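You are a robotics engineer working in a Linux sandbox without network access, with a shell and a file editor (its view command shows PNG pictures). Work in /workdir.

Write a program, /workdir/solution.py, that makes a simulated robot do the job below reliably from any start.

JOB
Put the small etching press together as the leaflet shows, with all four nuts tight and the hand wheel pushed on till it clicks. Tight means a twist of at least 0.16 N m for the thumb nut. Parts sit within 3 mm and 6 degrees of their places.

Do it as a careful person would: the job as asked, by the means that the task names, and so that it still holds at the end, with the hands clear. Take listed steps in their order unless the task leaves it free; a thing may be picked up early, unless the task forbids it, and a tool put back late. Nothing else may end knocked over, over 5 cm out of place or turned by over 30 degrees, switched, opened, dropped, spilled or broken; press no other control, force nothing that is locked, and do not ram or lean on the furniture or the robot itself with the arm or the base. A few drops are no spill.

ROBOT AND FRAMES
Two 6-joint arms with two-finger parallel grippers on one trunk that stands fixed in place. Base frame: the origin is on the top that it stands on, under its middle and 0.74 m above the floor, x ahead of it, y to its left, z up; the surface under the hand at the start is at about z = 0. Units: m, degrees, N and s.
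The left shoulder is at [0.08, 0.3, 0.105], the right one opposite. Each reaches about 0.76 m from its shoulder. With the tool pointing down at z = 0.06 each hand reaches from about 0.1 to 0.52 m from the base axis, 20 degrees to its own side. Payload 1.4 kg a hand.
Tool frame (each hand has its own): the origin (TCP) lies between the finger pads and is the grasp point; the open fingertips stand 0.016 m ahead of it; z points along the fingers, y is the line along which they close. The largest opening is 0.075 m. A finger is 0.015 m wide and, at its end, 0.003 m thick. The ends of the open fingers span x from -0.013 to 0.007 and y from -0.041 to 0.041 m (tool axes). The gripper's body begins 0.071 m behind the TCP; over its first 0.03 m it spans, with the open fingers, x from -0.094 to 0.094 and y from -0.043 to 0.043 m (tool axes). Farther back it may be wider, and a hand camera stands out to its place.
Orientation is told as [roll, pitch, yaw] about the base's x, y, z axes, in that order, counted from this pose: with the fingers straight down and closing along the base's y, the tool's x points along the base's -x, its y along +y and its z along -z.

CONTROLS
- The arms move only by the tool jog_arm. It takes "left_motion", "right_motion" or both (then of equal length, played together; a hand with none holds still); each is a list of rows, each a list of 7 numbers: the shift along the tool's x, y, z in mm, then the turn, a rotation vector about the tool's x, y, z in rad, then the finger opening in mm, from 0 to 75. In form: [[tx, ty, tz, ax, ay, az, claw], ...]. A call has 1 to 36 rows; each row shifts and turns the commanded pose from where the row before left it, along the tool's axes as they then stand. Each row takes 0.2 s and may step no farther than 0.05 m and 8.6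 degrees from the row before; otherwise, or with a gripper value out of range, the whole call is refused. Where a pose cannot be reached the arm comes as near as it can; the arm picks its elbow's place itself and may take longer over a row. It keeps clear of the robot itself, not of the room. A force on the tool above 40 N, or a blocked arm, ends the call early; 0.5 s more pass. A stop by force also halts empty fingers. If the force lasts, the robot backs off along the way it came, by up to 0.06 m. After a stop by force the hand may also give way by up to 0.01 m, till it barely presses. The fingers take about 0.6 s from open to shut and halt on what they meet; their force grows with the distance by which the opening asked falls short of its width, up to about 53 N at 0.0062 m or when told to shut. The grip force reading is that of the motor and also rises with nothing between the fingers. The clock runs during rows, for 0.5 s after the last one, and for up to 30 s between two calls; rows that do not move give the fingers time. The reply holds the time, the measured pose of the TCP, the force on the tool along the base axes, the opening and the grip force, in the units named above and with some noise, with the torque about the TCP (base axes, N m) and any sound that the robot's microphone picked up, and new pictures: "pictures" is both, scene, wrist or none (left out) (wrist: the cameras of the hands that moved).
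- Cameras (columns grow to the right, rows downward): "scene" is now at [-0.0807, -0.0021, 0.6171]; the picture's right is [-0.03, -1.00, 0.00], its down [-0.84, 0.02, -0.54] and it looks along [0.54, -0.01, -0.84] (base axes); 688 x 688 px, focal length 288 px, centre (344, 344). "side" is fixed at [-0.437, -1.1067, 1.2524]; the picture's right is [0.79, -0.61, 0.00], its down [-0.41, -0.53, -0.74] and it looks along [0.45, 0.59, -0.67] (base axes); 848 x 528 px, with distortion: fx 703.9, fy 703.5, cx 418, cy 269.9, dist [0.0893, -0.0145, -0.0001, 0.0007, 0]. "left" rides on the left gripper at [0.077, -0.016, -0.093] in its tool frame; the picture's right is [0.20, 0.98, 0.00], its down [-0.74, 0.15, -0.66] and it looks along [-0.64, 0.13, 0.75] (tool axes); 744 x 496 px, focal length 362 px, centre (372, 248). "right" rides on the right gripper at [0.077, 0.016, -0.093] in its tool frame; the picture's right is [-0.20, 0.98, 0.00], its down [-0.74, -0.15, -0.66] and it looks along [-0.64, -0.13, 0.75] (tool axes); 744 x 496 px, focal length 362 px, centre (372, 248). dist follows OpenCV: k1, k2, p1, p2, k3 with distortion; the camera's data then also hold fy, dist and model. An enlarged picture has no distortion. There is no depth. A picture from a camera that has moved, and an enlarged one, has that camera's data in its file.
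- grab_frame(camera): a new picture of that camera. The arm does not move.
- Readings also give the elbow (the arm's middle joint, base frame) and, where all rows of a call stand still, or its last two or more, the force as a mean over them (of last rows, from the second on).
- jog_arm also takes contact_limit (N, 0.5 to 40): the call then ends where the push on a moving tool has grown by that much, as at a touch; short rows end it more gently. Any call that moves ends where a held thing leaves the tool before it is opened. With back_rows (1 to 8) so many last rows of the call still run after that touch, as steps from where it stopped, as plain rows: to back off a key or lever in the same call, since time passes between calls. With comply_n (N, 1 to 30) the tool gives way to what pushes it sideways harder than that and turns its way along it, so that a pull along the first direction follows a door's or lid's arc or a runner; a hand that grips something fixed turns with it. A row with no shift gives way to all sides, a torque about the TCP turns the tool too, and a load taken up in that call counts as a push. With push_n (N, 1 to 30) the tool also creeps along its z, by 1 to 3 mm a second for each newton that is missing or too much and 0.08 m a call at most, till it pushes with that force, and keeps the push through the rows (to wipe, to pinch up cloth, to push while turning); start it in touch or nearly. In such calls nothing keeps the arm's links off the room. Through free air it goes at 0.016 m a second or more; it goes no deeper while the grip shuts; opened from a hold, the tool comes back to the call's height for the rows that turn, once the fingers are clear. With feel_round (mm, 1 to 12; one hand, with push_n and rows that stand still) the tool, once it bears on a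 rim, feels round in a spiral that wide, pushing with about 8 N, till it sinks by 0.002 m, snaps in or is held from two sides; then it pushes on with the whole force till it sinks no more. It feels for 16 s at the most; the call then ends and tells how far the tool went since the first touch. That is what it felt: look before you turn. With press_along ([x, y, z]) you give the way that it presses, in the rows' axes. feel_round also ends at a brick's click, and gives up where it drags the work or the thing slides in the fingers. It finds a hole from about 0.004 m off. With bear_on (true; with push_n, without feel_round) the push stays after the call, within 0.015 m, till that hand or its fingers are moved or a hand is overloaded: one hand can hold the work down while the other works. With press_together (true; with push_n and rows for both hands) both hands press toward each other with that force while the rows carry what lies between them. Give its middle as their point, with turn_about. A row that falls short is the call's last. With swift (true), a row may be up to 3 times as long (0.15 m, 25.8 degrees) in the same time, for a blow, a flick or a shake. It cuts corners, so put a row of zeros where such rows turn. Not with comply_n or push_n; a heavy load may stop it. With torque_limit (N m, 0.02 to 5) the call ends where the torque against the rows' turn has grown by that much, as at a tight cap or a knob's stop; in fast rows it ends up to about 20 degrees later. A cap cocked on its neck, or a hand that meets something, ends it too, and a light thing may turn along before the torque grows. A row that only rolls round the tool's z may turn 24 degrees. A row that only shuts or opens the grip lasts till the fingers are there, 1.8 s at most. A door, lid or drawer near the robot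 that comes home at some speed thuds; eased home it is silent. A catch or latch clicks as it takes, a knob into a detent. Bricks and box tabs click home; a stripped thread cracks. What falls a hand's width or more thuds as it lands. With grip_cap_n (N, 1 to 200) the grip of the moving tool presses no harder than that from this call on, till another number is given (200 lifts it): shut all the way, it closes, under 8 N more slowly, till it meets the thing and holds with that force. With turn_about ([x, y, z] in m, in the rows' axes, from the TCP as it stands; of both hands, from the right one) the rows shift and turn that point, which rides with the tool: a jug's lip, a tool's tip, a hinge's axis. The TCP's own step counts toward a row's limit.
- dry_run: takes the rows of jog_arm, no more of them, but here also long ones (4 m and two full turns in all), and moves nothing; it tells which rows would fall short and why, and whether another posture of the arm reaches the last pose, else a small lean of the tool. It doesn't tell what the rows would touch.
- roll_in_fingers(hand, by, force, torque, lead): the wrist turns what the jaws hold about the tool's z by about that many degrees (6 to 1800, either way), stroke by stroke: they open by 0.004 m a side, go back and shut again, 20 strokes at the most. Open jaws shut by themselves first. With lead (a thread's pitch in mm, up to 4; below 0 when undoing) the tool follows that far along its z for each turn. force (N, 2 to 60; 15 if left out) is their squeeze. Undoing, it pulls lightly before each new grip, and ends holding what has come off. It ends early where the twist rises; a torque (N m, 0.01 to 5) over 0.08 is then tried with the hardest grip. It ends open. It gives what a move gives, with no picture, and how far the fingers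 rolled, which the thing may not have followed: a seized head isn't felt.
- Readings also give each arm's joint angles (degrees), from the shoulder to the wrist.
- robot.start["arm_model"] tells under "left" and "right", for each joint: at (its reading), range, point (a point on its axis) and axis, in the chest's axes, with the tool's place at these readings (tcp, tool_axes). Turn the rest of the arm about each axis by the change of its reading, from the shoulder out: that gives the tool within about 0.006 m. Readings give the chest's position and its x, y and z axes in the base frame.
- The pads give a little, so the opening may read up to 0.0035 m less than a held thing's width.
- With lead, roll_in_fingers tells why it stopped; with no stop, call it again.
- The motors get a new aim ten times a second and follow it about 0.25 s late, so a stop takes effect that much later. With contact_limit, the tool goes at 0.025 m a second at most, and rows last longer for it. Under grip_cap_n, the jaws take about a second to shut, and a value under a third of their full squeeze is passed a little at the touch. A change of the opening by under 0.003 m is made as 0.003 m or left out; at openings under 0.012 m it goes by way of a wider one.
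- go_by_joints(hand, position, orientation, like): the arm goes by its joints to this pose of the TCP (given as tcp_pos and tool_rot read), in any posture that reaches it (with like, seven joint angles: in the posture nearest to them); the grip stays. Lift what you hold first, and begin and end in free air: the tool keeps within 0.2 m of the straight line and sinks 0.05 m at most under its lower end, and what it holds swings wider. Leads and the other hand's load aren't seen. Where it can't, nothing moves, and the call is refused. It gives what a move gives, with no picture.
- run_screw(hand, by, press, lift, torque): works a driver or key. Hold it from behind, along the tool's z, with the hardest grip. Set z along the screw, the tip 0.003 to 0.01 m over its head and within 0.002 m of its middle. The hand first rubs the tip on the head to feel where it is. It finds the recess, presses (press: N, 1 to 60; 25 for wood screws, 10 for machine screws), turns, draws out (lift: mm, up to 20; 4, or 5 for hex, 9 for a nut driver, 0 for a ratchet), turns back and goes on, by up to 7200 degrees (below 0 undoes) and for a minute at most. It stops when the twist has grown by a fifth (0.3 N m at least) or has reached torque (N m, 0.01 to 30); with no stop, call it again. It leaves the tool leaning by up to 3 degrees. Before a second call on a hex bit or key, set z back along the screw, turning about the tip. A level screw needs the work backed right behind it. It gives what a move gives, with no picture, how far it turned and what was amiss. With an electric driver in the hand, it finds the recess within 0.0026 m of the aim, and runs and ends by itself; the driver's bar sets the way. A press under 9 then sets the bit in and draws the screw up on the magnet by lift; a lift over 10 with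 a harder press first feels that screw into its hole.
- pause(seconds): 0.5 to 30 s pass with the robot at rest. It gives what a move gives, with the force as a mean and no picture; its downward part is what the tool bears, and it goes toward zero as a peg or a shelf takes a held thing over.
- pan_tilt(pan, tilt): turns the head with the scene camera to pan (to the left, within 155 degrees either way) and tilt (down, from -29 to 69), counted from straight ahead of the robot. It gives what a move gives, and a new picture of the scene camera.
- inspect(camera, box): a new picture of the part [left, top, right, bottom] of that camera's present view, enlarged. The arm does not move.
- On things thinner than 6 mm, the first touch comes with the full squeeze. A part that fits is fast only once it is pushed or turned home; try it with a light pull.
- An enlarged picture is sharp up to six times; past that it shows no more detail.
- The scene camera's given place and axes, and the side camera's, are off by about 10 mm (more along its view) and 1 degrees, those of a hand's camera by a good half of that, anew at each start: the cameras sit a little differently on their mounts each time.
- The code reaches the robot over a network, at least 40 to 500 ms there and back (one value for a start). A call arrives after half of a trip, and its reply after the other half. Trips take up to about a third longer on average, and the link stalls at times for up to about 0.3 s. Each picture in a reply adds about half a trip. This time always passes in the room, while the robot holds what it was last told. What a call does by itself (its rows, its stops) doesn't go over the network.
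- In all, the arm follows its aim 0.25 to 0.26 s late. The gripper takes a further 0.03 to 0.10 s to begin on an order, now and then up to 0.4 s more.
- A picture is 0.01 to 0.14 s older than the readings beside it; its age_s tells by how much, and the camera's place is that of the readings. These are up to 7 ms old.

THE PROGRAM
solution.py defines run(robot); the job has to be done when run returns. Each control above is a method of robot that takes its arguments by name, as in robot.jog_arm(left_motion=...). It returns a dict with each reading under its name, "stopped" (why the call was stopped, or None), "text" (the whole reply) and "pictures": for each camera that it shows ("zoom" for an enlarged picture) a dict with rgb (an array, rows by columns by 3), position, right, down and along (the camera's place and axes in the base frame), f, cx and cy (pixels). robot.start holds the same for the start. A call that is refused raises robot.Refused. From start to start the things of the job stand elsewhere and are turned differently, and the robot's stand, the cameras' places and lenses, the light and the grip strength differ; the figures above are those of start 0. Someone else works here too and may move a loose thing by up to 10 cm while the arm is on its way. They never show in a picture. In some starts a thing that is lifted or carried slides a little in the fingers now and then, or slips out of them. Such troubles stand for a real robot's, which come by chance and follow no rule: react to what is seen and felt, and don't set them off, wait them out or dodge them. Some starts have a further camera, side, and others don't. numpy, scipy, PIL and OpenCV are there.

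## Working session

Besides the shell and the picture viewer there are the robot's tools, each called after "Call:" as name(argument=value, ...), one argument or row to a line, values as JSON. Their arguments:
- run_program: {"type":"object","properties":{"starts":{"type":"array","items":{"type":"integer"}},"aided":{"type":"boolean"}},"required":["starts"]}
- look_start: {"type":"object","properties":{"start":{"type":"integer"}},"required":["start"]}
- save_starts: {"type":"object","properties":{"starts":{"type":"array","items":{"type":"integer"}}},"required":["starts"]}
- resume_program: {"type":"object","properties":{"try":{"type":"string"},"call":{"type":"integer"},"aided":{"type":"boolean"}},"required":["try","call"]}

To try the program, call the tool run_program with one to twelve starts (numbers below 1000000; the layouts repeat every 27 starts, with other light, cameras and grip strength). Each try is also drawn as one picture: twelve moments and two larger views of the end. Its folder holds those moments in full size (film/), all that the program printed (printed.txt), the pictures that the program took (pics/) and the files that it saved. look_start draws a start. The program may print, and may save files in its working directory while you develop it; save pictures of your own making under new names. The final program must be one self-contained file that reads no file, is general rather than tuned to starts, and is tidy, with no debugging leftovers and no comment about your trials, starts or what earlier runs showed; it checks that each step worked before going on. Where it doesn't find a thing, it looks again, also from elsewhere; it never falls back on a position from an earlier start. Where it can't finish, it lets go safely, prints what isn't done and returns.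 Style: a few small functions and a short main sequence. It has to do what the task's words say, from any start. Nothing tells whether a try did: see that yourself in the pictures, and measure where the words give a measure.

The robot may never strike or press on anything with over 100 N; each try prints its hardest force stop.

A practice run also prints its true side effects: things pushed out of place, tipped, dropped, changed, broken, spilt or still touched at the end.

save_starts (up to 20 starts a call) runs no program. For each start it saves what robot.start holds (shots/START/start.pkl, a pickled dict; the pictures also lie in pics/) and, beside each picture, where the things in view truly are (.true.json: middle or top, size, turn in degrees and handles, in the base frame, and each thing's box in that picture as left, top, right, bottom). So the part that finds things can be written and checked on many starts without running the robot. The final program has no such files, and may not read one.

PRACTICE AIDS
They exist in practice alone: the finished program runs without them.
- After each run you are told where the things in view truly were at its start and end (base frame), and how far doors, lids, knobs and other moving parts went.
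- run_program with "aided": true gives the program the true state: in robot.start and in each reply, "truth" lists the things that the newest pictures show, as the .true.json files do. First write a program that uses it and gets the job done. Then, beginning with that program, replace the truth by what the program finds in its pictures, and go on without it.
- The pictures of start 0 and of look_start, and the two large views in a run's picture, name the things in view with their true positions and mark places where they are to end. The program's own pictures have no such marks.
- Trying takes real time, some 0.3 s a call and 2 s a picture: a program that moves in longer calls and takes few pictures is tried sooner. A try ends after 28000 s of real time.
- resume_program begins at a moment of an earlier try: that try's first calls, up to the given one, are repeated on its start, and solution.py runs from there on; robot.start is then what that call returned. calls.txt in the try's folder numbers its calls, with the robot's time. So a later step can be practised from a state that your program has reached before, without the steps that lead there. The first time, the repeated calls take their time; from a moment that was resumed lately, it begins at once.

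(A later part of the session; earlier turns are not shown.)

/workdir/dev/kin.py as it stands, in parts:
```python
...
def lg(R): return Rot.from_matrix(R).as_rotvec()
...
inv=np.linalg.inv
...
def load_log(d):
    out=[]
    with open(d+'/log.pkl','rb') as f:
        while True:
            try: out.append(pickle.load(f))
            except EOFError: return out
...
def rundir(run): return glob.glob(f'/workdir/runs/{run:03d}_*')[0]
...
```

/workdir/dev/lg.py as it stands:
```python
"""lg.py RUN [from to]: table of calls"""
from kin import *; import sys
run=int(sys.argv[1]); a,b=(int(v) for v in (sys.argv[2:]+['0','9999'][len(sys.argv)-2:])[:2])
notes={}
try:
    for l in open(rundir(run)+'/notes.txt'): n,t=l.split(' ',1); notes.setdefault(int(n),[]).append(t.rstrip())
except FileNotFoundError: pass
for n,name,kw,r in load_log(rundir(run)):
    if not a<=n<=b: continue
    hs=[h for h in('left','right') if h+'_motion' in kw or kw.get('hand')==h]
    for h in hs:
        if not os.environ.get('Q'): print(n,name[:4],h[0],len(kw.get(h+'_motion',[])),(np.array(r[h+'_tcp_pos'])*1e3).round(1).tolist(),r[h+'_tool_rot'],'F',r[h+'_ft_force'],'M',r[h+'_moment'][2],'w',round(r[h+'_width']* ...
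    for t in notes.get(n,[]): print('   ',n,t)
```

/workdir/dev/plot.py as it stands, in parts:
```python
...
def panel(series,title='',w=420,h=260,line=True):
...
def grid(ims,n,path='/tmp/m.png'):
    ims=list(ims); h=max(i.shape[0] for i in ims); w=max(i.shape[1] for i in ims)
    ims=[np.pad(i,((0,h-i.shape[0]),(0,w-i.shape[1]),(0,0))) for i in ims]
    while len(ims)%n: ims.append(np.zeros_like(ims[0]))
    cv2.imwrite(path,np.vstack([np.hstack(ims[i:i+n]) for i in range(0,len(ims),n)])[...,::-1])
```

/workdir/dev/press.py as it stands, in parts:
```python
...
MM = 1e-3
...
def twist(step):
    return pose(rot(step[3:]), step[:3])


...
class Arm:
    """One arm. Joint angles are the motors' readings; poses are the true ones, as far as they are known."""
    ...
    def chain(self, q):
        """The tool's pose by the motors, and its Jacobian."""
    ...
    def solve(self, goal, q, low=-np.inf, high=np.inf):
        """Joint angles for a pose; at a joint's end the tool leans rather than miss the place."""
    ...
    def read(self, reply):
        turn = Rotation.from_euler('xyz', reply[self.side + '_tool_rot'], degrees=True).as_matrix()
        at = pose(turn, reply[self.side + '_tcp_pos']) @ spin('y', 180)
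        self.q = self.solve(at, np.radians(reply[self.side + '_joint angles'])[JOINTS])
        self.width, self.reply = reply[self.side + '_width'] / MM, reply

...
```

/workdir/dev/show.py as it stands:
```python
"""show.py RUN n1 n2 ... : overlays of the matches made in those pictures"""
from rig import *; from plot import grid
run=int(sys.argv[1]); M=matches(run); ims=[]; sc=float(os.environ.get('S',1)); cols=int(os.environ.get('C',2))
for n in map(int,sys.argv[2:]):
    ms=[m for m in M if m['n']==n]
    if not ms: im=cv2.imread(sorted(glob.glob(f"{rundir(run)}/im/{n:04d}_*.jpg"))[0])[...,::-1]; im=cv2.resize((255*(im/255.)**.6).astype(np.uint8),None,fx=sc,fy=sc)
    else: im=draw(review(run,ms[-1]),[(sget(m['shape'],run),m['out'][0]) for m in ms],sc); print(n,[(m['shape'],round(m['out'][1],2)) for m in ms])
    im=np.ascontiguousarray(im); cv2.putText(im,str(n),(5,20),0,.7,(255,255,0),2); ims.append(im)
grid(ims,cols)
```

View /tmp/m.png

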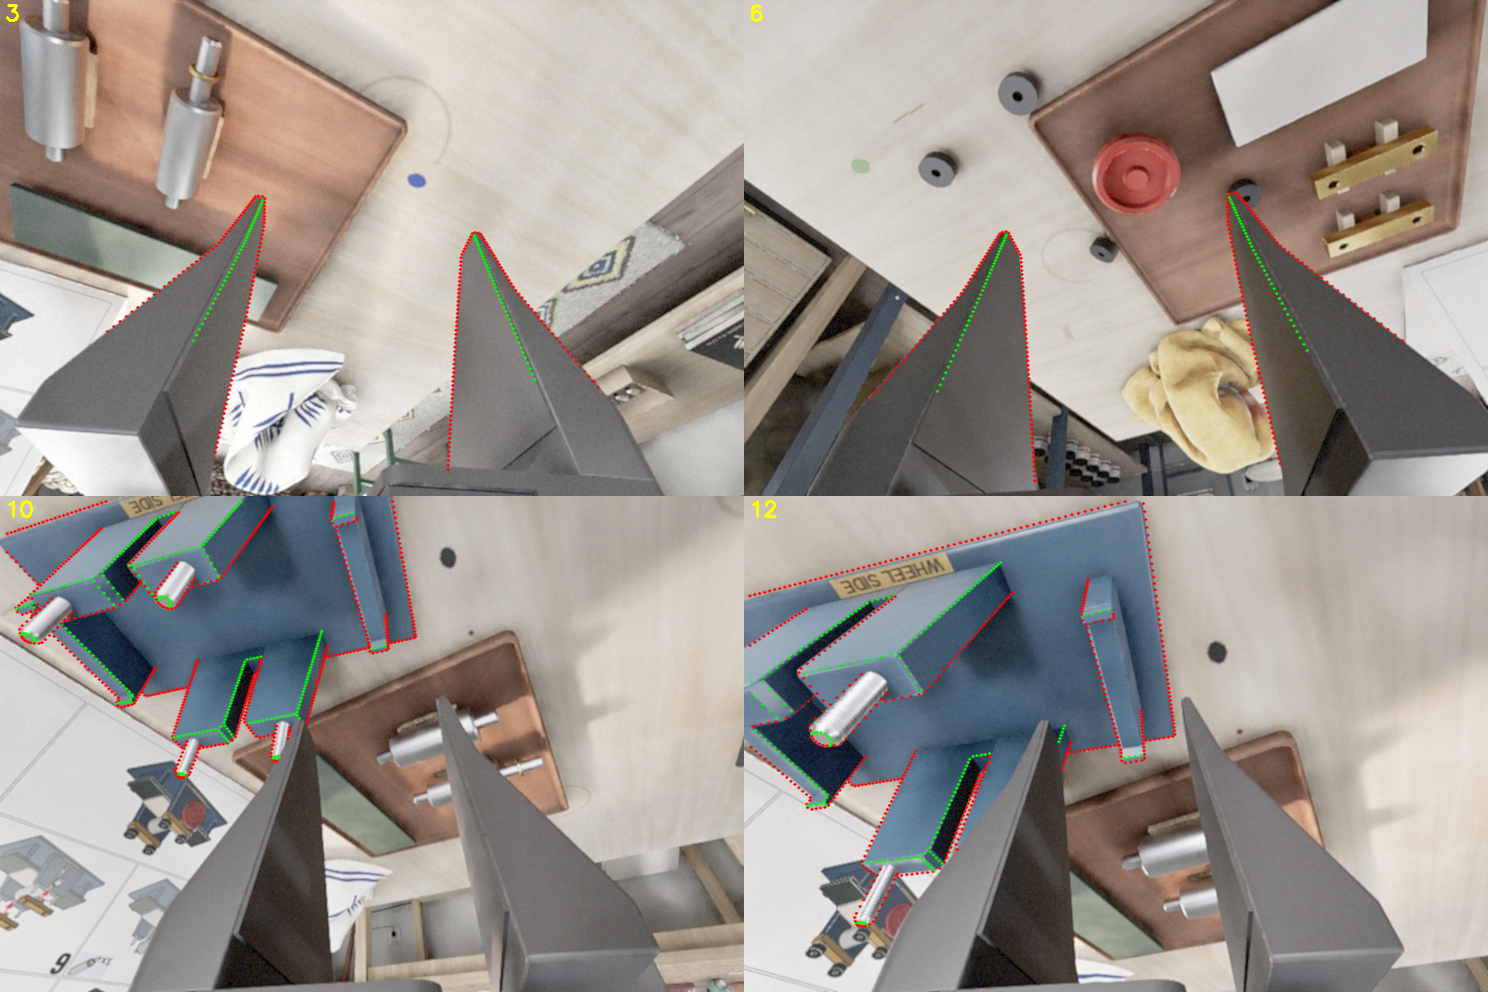

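```bash
cd /workdir/dev; cat > k1.py <<'E'
from rig import *; from plot import *
from kin import *
import press as P
def table(run,h):
    L=load_log(rundir(run))
    class R: pass
    r0=R(); r0.start=L[0][3]; a=P.Arm(r0,h); C=a.chain(a.q)[0]; c=a.q; out=[]
    for n,name,kw,r in L[1:]:
        if h+'_motion' in kw:
            for row in kw[h+'_motion']:
                C=C@twist(np.array(row[:6])*(MM,MM,MM,1,1,1)); c=a.solve(C,c)
        if h+'_tcp_pos' in r:
            a.read(r); J=a.chain(a.q)[1]
            out.append(np.r_[n,np.degrees(c-a.q),J.T@np.r_[r[h+'_ft_force'],r[h+'_moment']],h+'_motion' in kw])
            if r['stopped'] or 'out of reach' in r['text']: break
    return np.array(out)
if __name__=='__main__':
    T=[table(8,'right'),table(7,'right'),table(7,'left')]
    grid([panel([(t[:,1+j],t[:,7+j]) for t in T],f'j{j+1}',line=False) for j in range(6)],3)
    for t in T:
        t=t[:-1]
        print([ (np.polyfit(t[:,1+j],t[:,7+j],1).round(3).tolist(), np.std(t[:,7+j]-np.polyval(np.polyfit(t[:,1+j],t[:,7+j],1),t[:,1+j])).round(3)) for j in range(6)])
    print(T[0][-4:].round(2))
E
python3 k1.py | sed 's/np.float64//g'
```

```text
[([-1.027, 0.088], (0.323)), ([-0.258, 1.014], (1.823)), ([-1.432, -0.503], (1.624)), ([-0.091, -0.873], (1.838)), ([-0.191, -0.034], (0.177)), ([-0.136, -0.079], (0.155))]
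[([-0.812, -0.098], (0.324)), ([-0.348, 0.42], (1.507)), ([-1.818, 0.12], (0.806)), ([-0.281, 0.418], (1.494)), ([-0.138, 0.046], (0.181)), ([-0.212, 0.042], (0.186))]
[([-0.792, -0.397], (0.199)), ([0.441, -0.021], (0.149)), ([-1.804, 0.077], (0.179)), ([0.566, -0.075], (0.408)), ([-0.259, 0.056], (0.167)), ([0.096, -0.03], (0.034))]
[[46.   -0.77 -2.62  0.41 -5.36 -1.97 11.46  0.72  1.23 -1.32 -1.3   0.48 -1.49  1.  ]
 [47.   -0.27 -2.63 -0.05 -5.62 -3.8   9.79 -0.19  0.49 -1.57 -1.17  0.61 -1.36  1.  ]
 [48.    0.04 -0.06 -0.02  0.18 -0.19  3.54  0.37  0.68  0.02 -0.   -0.21 -0.69  1.  ]
 [49.   -0.07 -0.07 -0.05  0.35 -0.3   4.34 -0.32  0.18  0.03 -0.09  0.18 -0.01  1.  ]]
```

View /tmp/m.png

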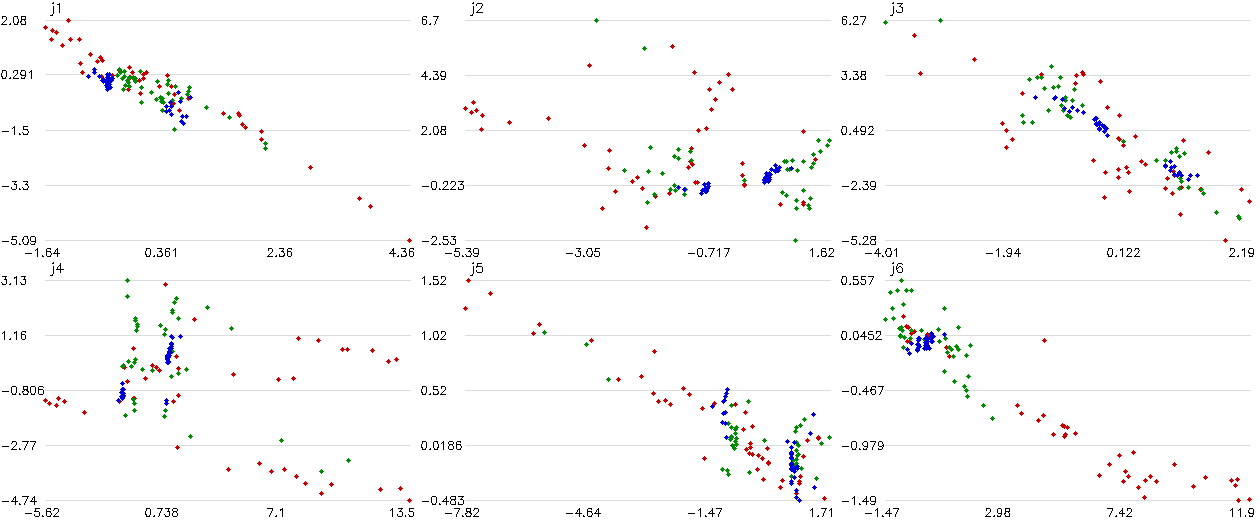

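```bash
cd /workdir/dev; cat > k2.py <<'E'
from rig import *; from plot import *
from kin import *
import press as P
def table(run,h):
    L=load_log(rundir(run))
    class R: pass
    r0=R(); r0.start=L[0][3]; a=P.Arm(r0,h); C=a.chain(a.q)[0]; c=a.q; out=[]
    for n,name,kw,r in L[1:]:
        if h+'_motion' in kw:
            for row in kw[h+'_motion']:
                C=C@twist(np.array(row[:6])*(MM,MM,MM,1,1,1)); c=a.solve(C,c)
            a.read(r); J=a.chain(a.q)[1]
            if r['stopped'] or 'out of reach' in r['text']: break
            if r[h+'_grasp_force']<5 or r[h+'_width']<.003: out.append((n,np.degrees(c-a.q),J,np.r_[r[h+'_ft_force'],r[h+'_moment']]))
    return out
T=table(7,'right')+table(7,'left')
for run in (3,4,5): 
    try: T+=table(run,'right')
    except Exception as e: print(run,e)
print(len(T))
d=np.array([t[1] for t in T]); J=np.array([t[2] for t in T]); W=np.array([t[3] for t in T])
for scale in (1,.3,.1):
  for lam in (1e-6,1e-4,1e-3,1e-2,3e-2):
    S=np.diag([1,1,1,scale,scale,scale]); Js=S@J
    A=S@np.linalg.inv(Js@Js.transpose(0,2,1)+lam*np.eye(6))@Js*d[:,None,:]
    kF=np.linalg.lstsq(A[:,:3].reshape(-1,6),W[:,:3].ravel(),rcond=None)[0]; kM=np.linalg.lstsq(A[:,3:].reshape(-1,6),W[:,3:].ravel(),rcond=None)[0]
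    print(scale,lam,kF.round(2),np.std(A[:,:3]@kF-W[:,:3]).round(2),kM.round(2),np.std(A[:,3:]@kM-W[:,3:]).round(3))
print(W.std(0))
E
python3 k2.py
```

```text
3 [Errno 2] No such file or directory: '/workdir/runs/003_start0/log.pkl'
178
1 1e-06 [-0.64 -0.69 -0.66 -0.01 -0.1  -0.03] 1.48 [ 0.02 -0.   -0.   -0.05 -0.08 -0.05] 0.05
1 0.0001 [-0.65 -0.69 -0.67 -0.01 -0.1  -0.03] 1.48 [ 0.02 -0.   -0.   -0.05 -0.08 -0.05] 0.05
1 0.001 [-0.66 -0.72 -0.72 -0.01 -0.1  -0.03] 1.47 [ 0.02 -0.   -0.01 -0.05 -0.08 -0.05] 0.05
1 0.01 [-0.81 -0.96 -1.17 -0.05 -0.03 -0.04] 1.49 [ 0.01 -0.   -0.01 -0.07 -0.08 -0.06] 0.05
1 0.03 [-1.09 -1.26 -2.12 -0.11  0.1  -0.05] 1.61 [-0.01  0.   -0.07 -0.09 -0.08 -0.07] 0.049
0.3 1e-06 [-0.64 -0.69 -0.66 -0.01 -0.1  -0.03] 1.48 [ 0.02 -0.   -0.   -0.05 -0.08 -0.05] 0.05
0.3 0.0001 [-0.65 -0.69 -0.67 -0.01 -0.1  -0.03] 1.48 [ 0.02 -0.   -0.   -0.05 -0.08 -0.05] 0.05
0.3 0.001 [-0.67 -0.74 -0.74 -0.02 -0.11 -0.03] 1.47 [ 0.02 -0.   -0.01 -0.05 -0.08 -0.05] 0.05
0.3 0.01 [-0.83 -1.02 -1.33 -0.09 -0.23 -0.04] 1.55 [ 0.01  0.   -0.02 -0.08 -0.09 -0.07] 0.05
0.3 0.03 [-1.11 -1.24 -2.39 -0.17 -0.22 -0.07] 1.73 [-0.02  0.   -0.1  -0.13 -0.12 -0.1 ] 0.048
0.1 1e-06 [-0.64 -0.69 -0.66 -0.01 -0.1  -0.03] 1.48 [ 0.02 -0.   -0.   -0.05 -0.08 -0.05] 0.05
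0.1 0.0001 [-0.65 -0.71 -0.69 -0.01 -0.12 -0.03] 1.47 [ 0.02 -0.   -0.01 -0.05 -0.08 -0.05] 0.05
0.1 0.001 [-0.7  -0.86 -0.9  -0.06 -0.25 -0.04] 1.49 [ 0.02  0.   -0.01 -0.07 -0.09 -0.06] 0.05
0.1 0.01 [-0.88 -0.9  -2.04 -0.15 -0.12 -0.11] 1.88 [-0.02  0.01 -0.04 -0.23 -0.19 -0.13] 0.047
0.1 0.03 [-1.05 -0.86 -2.96 -0.17 -0.11 -0.27] 2.03 [-0.09  0.02 -0.34 -0.5  -0.4  -0.27] 0.046
[4.73147752 3.06485823 2.7466503  0.08132932 0.09370578 0.0724431 ]
```

```bash
cd /workdir/dev; python3 - <<'E'
from k1 import *
L=load_log(rundir(7))
for n,name,kw,r in L[-4:]:
    print(n,name,len(kw.get('right_motion',[])),r.get('right_tcp_pos'),r.get('right_tool_rot'),r.get('right_ft_force'),r.get('right_width'),r['stopped'],'reach' in r['text'])
print(table(7,'right')[-4:].round(2))
L=load_log(rundir(8)); print(L[-1][2],L[-1][3]['text'][-700:]); print(L[-2][2])
E
tail -5 ../runs/008_start3/calls.txt
```

```text
64 jog_arm 14 [0.2191, -0.0281, 0.0473] [-9.3, -1.0, 127.2] [13.8, 11.2, -3.2] 0.0112 None False
65 grab_frame 0 None None None None None False
66 jog_arm 1 [0.2043, -0.0384, 0.046] [-5.5, -0.7, 127.7] [7.9, 9.3, -2.9] 0.046 None False
67 jog_arm 7 [0.1862, -0.0619, 0.1387] [0.6, -0.6, 127.9] [-1.4, -0.1, -3.9] 0.0452 None False
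[[62.    1.98 -2.33  2.01  8.82 -4.65  2.44 -1.95  0.37 -4.17 -3.72  0.94 -0.74  1.  ]
 [64.    1.98 -1.87  1.62 10.24 -5.75  2.12 -2.11  0.34 -3.82 -3.34  1.05 -0.61  1.  ]
 [66.    1.02 -1.6   1.4   6.75 -4.07  1.51 -0.77  0.28 -2.83 -2.6   0.62 -0.48  1.  ]
 [67.   -0.45 -1.03 -1.66  1.8  -0.93 -0.95  0.26  0.82  0.9  -0.08 -0.25  0.11  1.  ]]
{'right_motion': [[2.7755575615628914e-14, -2.7755575615628914e-14, 3.469446951953614e-15, 6.180799841054446e-19, 6.006407554878302e-18, 2.6478286661670035e-17, 40.0]]} ft_elbow: [0.0539, 0.298, 0.368]
right_tcp_pos: [0.2817, 0.0109, 0.0287]
right_tool_rot: [0.7, -4.0, -50.5]
right_ft_force: [0.9, -0.3, -0.6]
right_mean force: [0.51, 0.35, 0.14]
right_moment: [0.0, -0.02, 0.03]
right_width: 0.0401
right_grasp_force: 0.1
right_joint angles: [49.8, 25.0, 0.0, 95.5, 59.6, 94.0, 100.2]
right_elbow: [0.145, -0.2, 0.3442]
right hand out of reach, approached as far as the arm can: row 1 (row 1: the arm can't take that pose from this posture; short by 0.0 m and 4.0 degrees)
right joints allow a turn about the tool's z of: [10.0, -230.0]
chest position: [0.0, 0.0001, 0.1049]
chest axes: [[1.0, 0.0, 0.0], [0.0, 1.0, 0.0], [0.0, 0.0, 1.0]]
head pan, tilt: [-9.3, 49.5]
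{'right_motion': [[-6.881303806751254, -10.112054892911171, 7.0325544652820975, 0.03601809940081, -0.03888258620702697, -0.05898194166569698, 0.0], [-6.275347749695473, -10.386042850373922, 6.855793506262891, 0.03809399204899658, -0.03682130181794056, -0.06005492876118351, 0.0], [-5.669220248785939, -10.61259604944781, 6.665585433070003, 0.04002948190545519, -0.03464323347593561, -0.06112276704650808, 0.0]]}
45 50.4 s jog_arm
46 51.2 s jog_arm
47 52.0 s jog_arm
48 53.2 s jog_arm
49 54.6 s jog_arm
```

```bash
cd /workdir; cat > solution.py <<'E'
def run(robot):
    def show(tag,r): print(tag,r['right_tcp_pos'],r['right_tool_rot'],r['right_moment'],r['right_width'],r['right_joint angles'],[l for l in r['text'].split('\n') if 'reach' in l or 'allow' in l])
    show('start',robot.start)
    print(robot.dry_run(right_motion=[[0,0,0,0,0,0,0]])['text'])
    show('zero',robot.jog_arm(right_motion=[[0,0,0,0,0,0,0]]))
    show('open',robot.jog_arm(right_motion=[[0,0,0,0,0,0,40]]))
    show('zero',robot.jog_arm(right_motion=[[0,0,0,0,0,0,40]]))
    show('up',robot.jog_arm(right_motion=[[0,0,-20,0,0,0,40]]*4))
    for i in range(3):
        show('turn',robot.jog_arm(right_motion=[[0,0,0,0,0,.07,40]]))
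        show('zero',robot.jog_arm(right_motion=[[0,0,0,0,0,0,40+10*(i%2)]]))
    r=robot.pause(seconds=.5)
    show('gbj',robot.go_by_joints(hand='right',position=[.28,0,.125],orientation=[0,0,-30]))
    show('gbj',robot.go_by_joints(hand='right',position=[.28,0,.122],orientation=[0,0,-30]))
    show('zero',robot.jog_arm(right_motion=[[0,0,0,0,0,0,40]]))
    print(robot.dry_run(right_motion=[[0,0,-300,0,0,0,40]]))
E
```

```text
(no output)
```

Call:
resume_program(
  try="008_start3",
  call=48,
  aided=true,
)

```text
start 3: the program ran to its end; ended at 68 s after 16 calls; force stops 0; side effects: none; picture: runs/009_start3/film.png
truly, at the start (base frame, m): press frame middle [0.38, 0.016, 0.05], turned -17.0 degrees; lower roller middle [0.324, 0.181, 0.019], turned -91.0 degrees; bed plate middle [0.445, 0.249, 0.016], turned -91.0 degrees; felt pad middle [0.295, -0.24, 0.015], turned -90.0 degrees; top roller middle [0.316, 0.256, 0.019], turned -91.0 degrees; bearing bar middle [0.375, -0.22, 0.016], turned -90.0 degrees; bearing bar middle [0.44, -0.22, 0.016], turned -90.0 degrees; thumb nut middle [0.239, -0.479, 0.007], turned 70.0 degrees; thumb nut middle [0.359, -0.416, 0.009], turned -20.0 degrees; thumb nut middle [0.226, -0.4, 0.007], turned -119.0 degrees; thumb nut middle [0.362, -0.301, 0.012], turned -78.0 degrees; hand wheel middle [0.3, -0.36, 0.02], turned -90.0 degrees; roller tray middle [0.37, 0.25, 0.007], turned -91.0 degrees; fittings tray middle [0.365, -0.28, 0.008], turned -90.0 degrees; yellow t-shirt middle [0.603, -0.421, 0.032], its own corners (two of the hem, then the upper outer ends) [[0.524, -0.425, 0.001], [0.596, -0.417, 0.001], [0.652, -0.519, 0.001], [0.548, -0.344, 0.001]], the middle of its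 top edge [0.687, -0.443, 0.005], 21% lying open; fern print tea towel middle [0.614, 0.422, 0.029], its own corners [[0.506, 0.454, 0.001], [0.582, 0.358, 0.001], [0.649, 0.361, 0.001], [0.599, 0.512, 0.001]], 22% lying open
truly, at the end (base frame, m): press frame middle [0.223, -0.047, 0.05], turned -142.0 degrees; lower roller middle [0.324, 0.181, 0.019], turned -91.0 degrees; bed plate middle [0.445, 0.249, 0.016], turned -91.0 degrees; felt pad middle [0.295, -0.24, 0.015], turned -90.0 degrees; top roller middle [0.316, 0.256, 0.019], turned -91.0 degrees; bearing bar middle [0.375, -0.22, 0.016], turned -90.0 degrees; bearing bar middle [0.44, -0.22, 0.016], turned -90.0 degrees; thumb nut middle [0.239, -0.479, 0.007], turned 70.0 degrees; thumb nut middle [0.359, -0.416, 0.009], turned -20.0 degrees; thumb nut middle [0.226, -0.4, 0.007], turned -119.0 degrees; thumb nut middle [0.362, -0.301, 0.012], turned -78.0 degrees; hand wheel middle [0.3, -0.36, 0.02], turned -90.0 degrees; roller tray middle [0.37, 0.25, 0.007], turned -91.0 degrees; fittings tray middle [0.365, -0.28, 0.008], turned -90.0 degrees; press leaflet middle [0.62, 0.02, 0.133], turned -90.0 degrees; fern print tea towel middle [0.614, 0.422, 0.029], its own corners [[0.506, 0.454, 0.001], [0.582, 0.358, 0.001], [0.649, 0.361, 0.001], [0.599, 0.512, 0.001]], 22% lying open
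aches the last pose from here)', 'truth': [{'name': 'press frame', 'centre': [0.223, -0.047, 0.05], 'size': [0.2, 0.11, 0.1], 'yaw': -142.0, 'tilt': 0, 'foot_top_z': [0.0, 0.1]}, {'name': 'lower roller', 'centre': [0.324, 0.181, 0.019], 'size': [0.028, 0.028, 0.102], 'yaw': -91.0, 'tilt': 90, 'foot_top_z': [0.005, 0.033]}, {'name': 'bed plate', 'centre': [0.445, 0.249, 0.016], 'size': [0.2, 0.056, 0.006], 'yaw': -91.0, 'tilt': 0, 'foot_top_z': [0.013, 0.019]}, {'name': 'felt pad', 'centre': [0.295, -0.24, 0.015], 'size': [0.11, 0.052, 0.004], 'yaw': -90.0, 'tilt': 0, 'foot_top_z': [0.013, 0.017]}, {'name': 'top roller', 'centre': [0.316, 0.256, 0.019], 'size': [0.028, 0.028, 0.121], 'yaw': -91.0, 'tilt': 90, 'foot_top_z': [0.005, 0.033]}, {'name': 'bearing bar', 'centre': [0.375, -0.22, 0.016], 'size': [0.074, 0.016, 0.019], 'yaw': -90.0, 'tilt': 0, 'foot_top_z': [0.007, 0.026]}, {'name': 'bearing bar', 'centre': [0.44, -0.22, 0.016], 'size': [0.074, 0.016, 0.019], 'yaw': -90.0, 'tilt': 0, 'foot_top_z': [0.007, 0.026]}, {'name': 'thumb nut', 'centre': [0.239, -0.479, 0.007], 'size': [0.023, 0.023, 0.014], 'yaw': 70.0, 'tilt': 0, 'foot_top_z': [0.0, 0.014]}, {'name': 'thumb nut', 'centre': [0.359, -0.416, 0.009], 'size': [0.023, 0.023, 0.014], 'yaw': -20.0, 'tilt': 32, 'foot_top_z': [-0.005, 0.023]}, {'name': 'thumb nut', 'centre': [0.226, -0.4, 0.007], 'size': [0.023, 0.023, 0.014], 'yaw': -119.0, 'tilt': 0, 'foot_top_z': [0.0, 0.014]}, {'name': 'thumb nut', 'centre': [0.362, -0.301, 0.012], 'size': [0.023, 0.023, 0.014], 'yaw': -78.0, 'tilt': 0, 'foot_top_z': [0.005, 0.019]}, {'name': 'hand wheel', 'centre': [0.3, -0.36, 0.02], 'size': [0.056, 0.056, 0.029], 'yaw': -90.0, 'tilt': 0, 'foot_top_z': [0.005, 0.034]}, {'name': 'roller tray', 'centre': [0.37, 0.25, 0.007], 'size':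 [0.255, 0.25, 0.013], 'yaw': -91.0, 'tilt': 0, 'foot_top_z': [0.0, 0.013]}, {'name': 'fittings tray', 'centre': [0.365, -0.28, 0.008], 'size': [0.255, 0.25, 0.016], 'yaw': -90.0, 'tilt': 0, 'foot_top_z': [0.0, 0.016]}, {'name': 'press leaflet', 'centre': [0.62, 0.02, 0.133], 'size': [0.42, 0.193, 0.265], 'yaw': -90.0, 'tilt': 0, 'foot_top_z': [0.0, 0.265]}, {'name': 'fern print tea towel', 'centre': [0.614, 0.422, 0.029], 'corners': [[0.698, 0.409, 0.003], [0.674, 0.516, 0.001], [0.506, 0.454, 0.001], [0.615, 0.302, 0.001]], 'top_z': 0.107, 'own_corners': [[0.506, 0.454, 0.001], [0.582, 0.358, 0.001], [0.649, 0.361, 0.001], [0.599, 0.512, 0.001]], 'lies_open': 0.22}], 'pictures': {}}
```

```bash
cd /workdir; cut -c1-420 runs/009_start3/printed.txt
```

```text
start [0.2825, 0.0109, 0.0287] [0.6, -3.9, -51.4] [-0.17, 0.67, 0.78] 0.0103 [49.7, 25.0, 0.0, 95.5, 59.7, 94.0, 101.1] ["right joints allow a turn about the tool's z of: [10.0, -230.0]"]
every row is in reach
zero [0.2823, 0.0109, 0.0286] [0.6, -3.9, -51.3] [-0.25, 0.61, 0.8] 0.0101 [49.7, 25.0, 0.0, 95.5, 59.7, 94.0, 101.0] ["right joints allow a turn about the tool's z of: [10.0, -230.0]"]
open [0.2822, 0.0113, 0.0285] [0.7, -4.0, -50.8] [-0.01, -0.01, -0.01] 0.04 [49.8, 25.0, 0.0, 95.5, 59.6, 94.0, 100.5] ["right hand out of reach, approached as far as the arm can: row 1 (row 1: the arm can't take that pose from this posture; short by 0.0 m and 4.0 degrees)", "right joints allow a turn about the tool's z of: [10.0, -230.0]"]
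zero [0.2822, 0.0113, 0.0285] [0.7, -4.0, -50.8] [0.01, -0.04, 0.03] 0.04 [49.8, 25.0, 0.0, 95.5, 59.6, 94.0, 100.5] ["right joints allow a turn about the tool's z of: [10.0, -230.0]"]
up [0.2832, 0.0145, 0.096] [0.1, -4.1, -51.1] [0.11, -0.1, 0.08] 0.04 [50.0, 23.8, 0.0, 81.7, 75.2, 94.0, 101.0] ["right joints allow a turn about the tool's z of: [10.0, -230.0]"]
turn [0.2817, 0.0132, 0.098] [-0.4, -4.3, -54.4] [0.09, -0.11, 0.09] 0.04 [50.1, 23.5, 0.0, 81.7, 76.2, 94.0, 104.6] ["right joints allow a turn about the tool's z of: [10.0, -230.0]"]
zero [0.2819, 0.0137, 0.0981] [-0.3, -4.3, -55.0] [0.07, -0.05, 0.09] 0.04 [50.1, 23.5, 0.0, 81.7, 76.2, 94.0, 105.2] ["right joints allow a turn about the tool's z of: [10.0, -230.0]"]
turn [0.283, 0.0159, 0.1026] [0.7, -4.0, -58.6] [0.01, -0.03, 0.07] 0.04 [50.4, 22.7, 0.0, 81.7, 76.2, 94.0, 108.9] ["right joints allow a turn about the tool's z of: [0.0, -240.0]"]
zero [0.2839, 0.0162, 0.1037] [0.9, -3.9, -59.2] [0.01, 0.02, 0.04] 0.05 [50.3, 22.6, 0.0, 81.7, 76.2, 94.0, 109.5] ["right joints allow a turn about the tool's z of: [0.0, -230.0]"]
turn [0.2852, 0.0171, 0.1035] [1.0, -3.9, -62.9] [0.04, -0.06, 0.05] 0.04 [50.4, 22.4, 0.0, 81.9, 76.2, 94.0, 113.2] ["right joints allow a turn about the tool's z of: [0.0, -240.0]"]
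zero [0.2849, 0.0168, 0.1031] [0.9, -3.9, -62.9] [0.0, -0.05, 0.05] 0.04 [50.4, 22.4, 0.0, 82.0, 76.2, 94.0, 113.3] ["right joints allow a turn about the tool's z of: [0.0, -240.0]"]
gbj [0.2839, 0.002, 0.1285] [1.5, -1.7, -33.6] [-0.01, -0.15, -0.04] 0.04 [47.4, 22.8, 0.0, 76.1, 79.4, 91.4, 81.0] []
gbj [0.2812, -0.0006, 0.1275] [1.0, -1.4, -30.2] [-0.07, -0.14, -0.07] 0.04 [47.4, 23.0, 0.0, 76.1, 79.7, 91.2, 77.7] []
zero [0.2812, -0.0006, 0.1275] [1.0, -1.4, -30.2] [-0.01, -0.13, -0.07] 0.04 [47.4, 23.0, 0.0, 76.1, 79.7, 91.2, 77.6] ["right joints allow a turn about the tool's z of: [40.0, -200.0]"]
{'stopped': None, 'text': 'right hand would fall short: row 1 (row 1: joint 4 at its end (1 is at the shoulder); short by 0.268 m and 0.0 degrees; no clear posture reaches the last pose from here)', 'right hand would fall short': 'row 1 (row 1: joint 4 at its end (1 is at the shoulder); short by 0.268 m and 0.0 degrees; no clear posture reaches the last pose from here)', 'truth': [{'name': 'press frame', 'centre': [0
```

```bash
cd /workdir/dev
S=2 C=1 python3 show.py 8 12
```

```text
12 [('frame', np.float64(0.73))]
```

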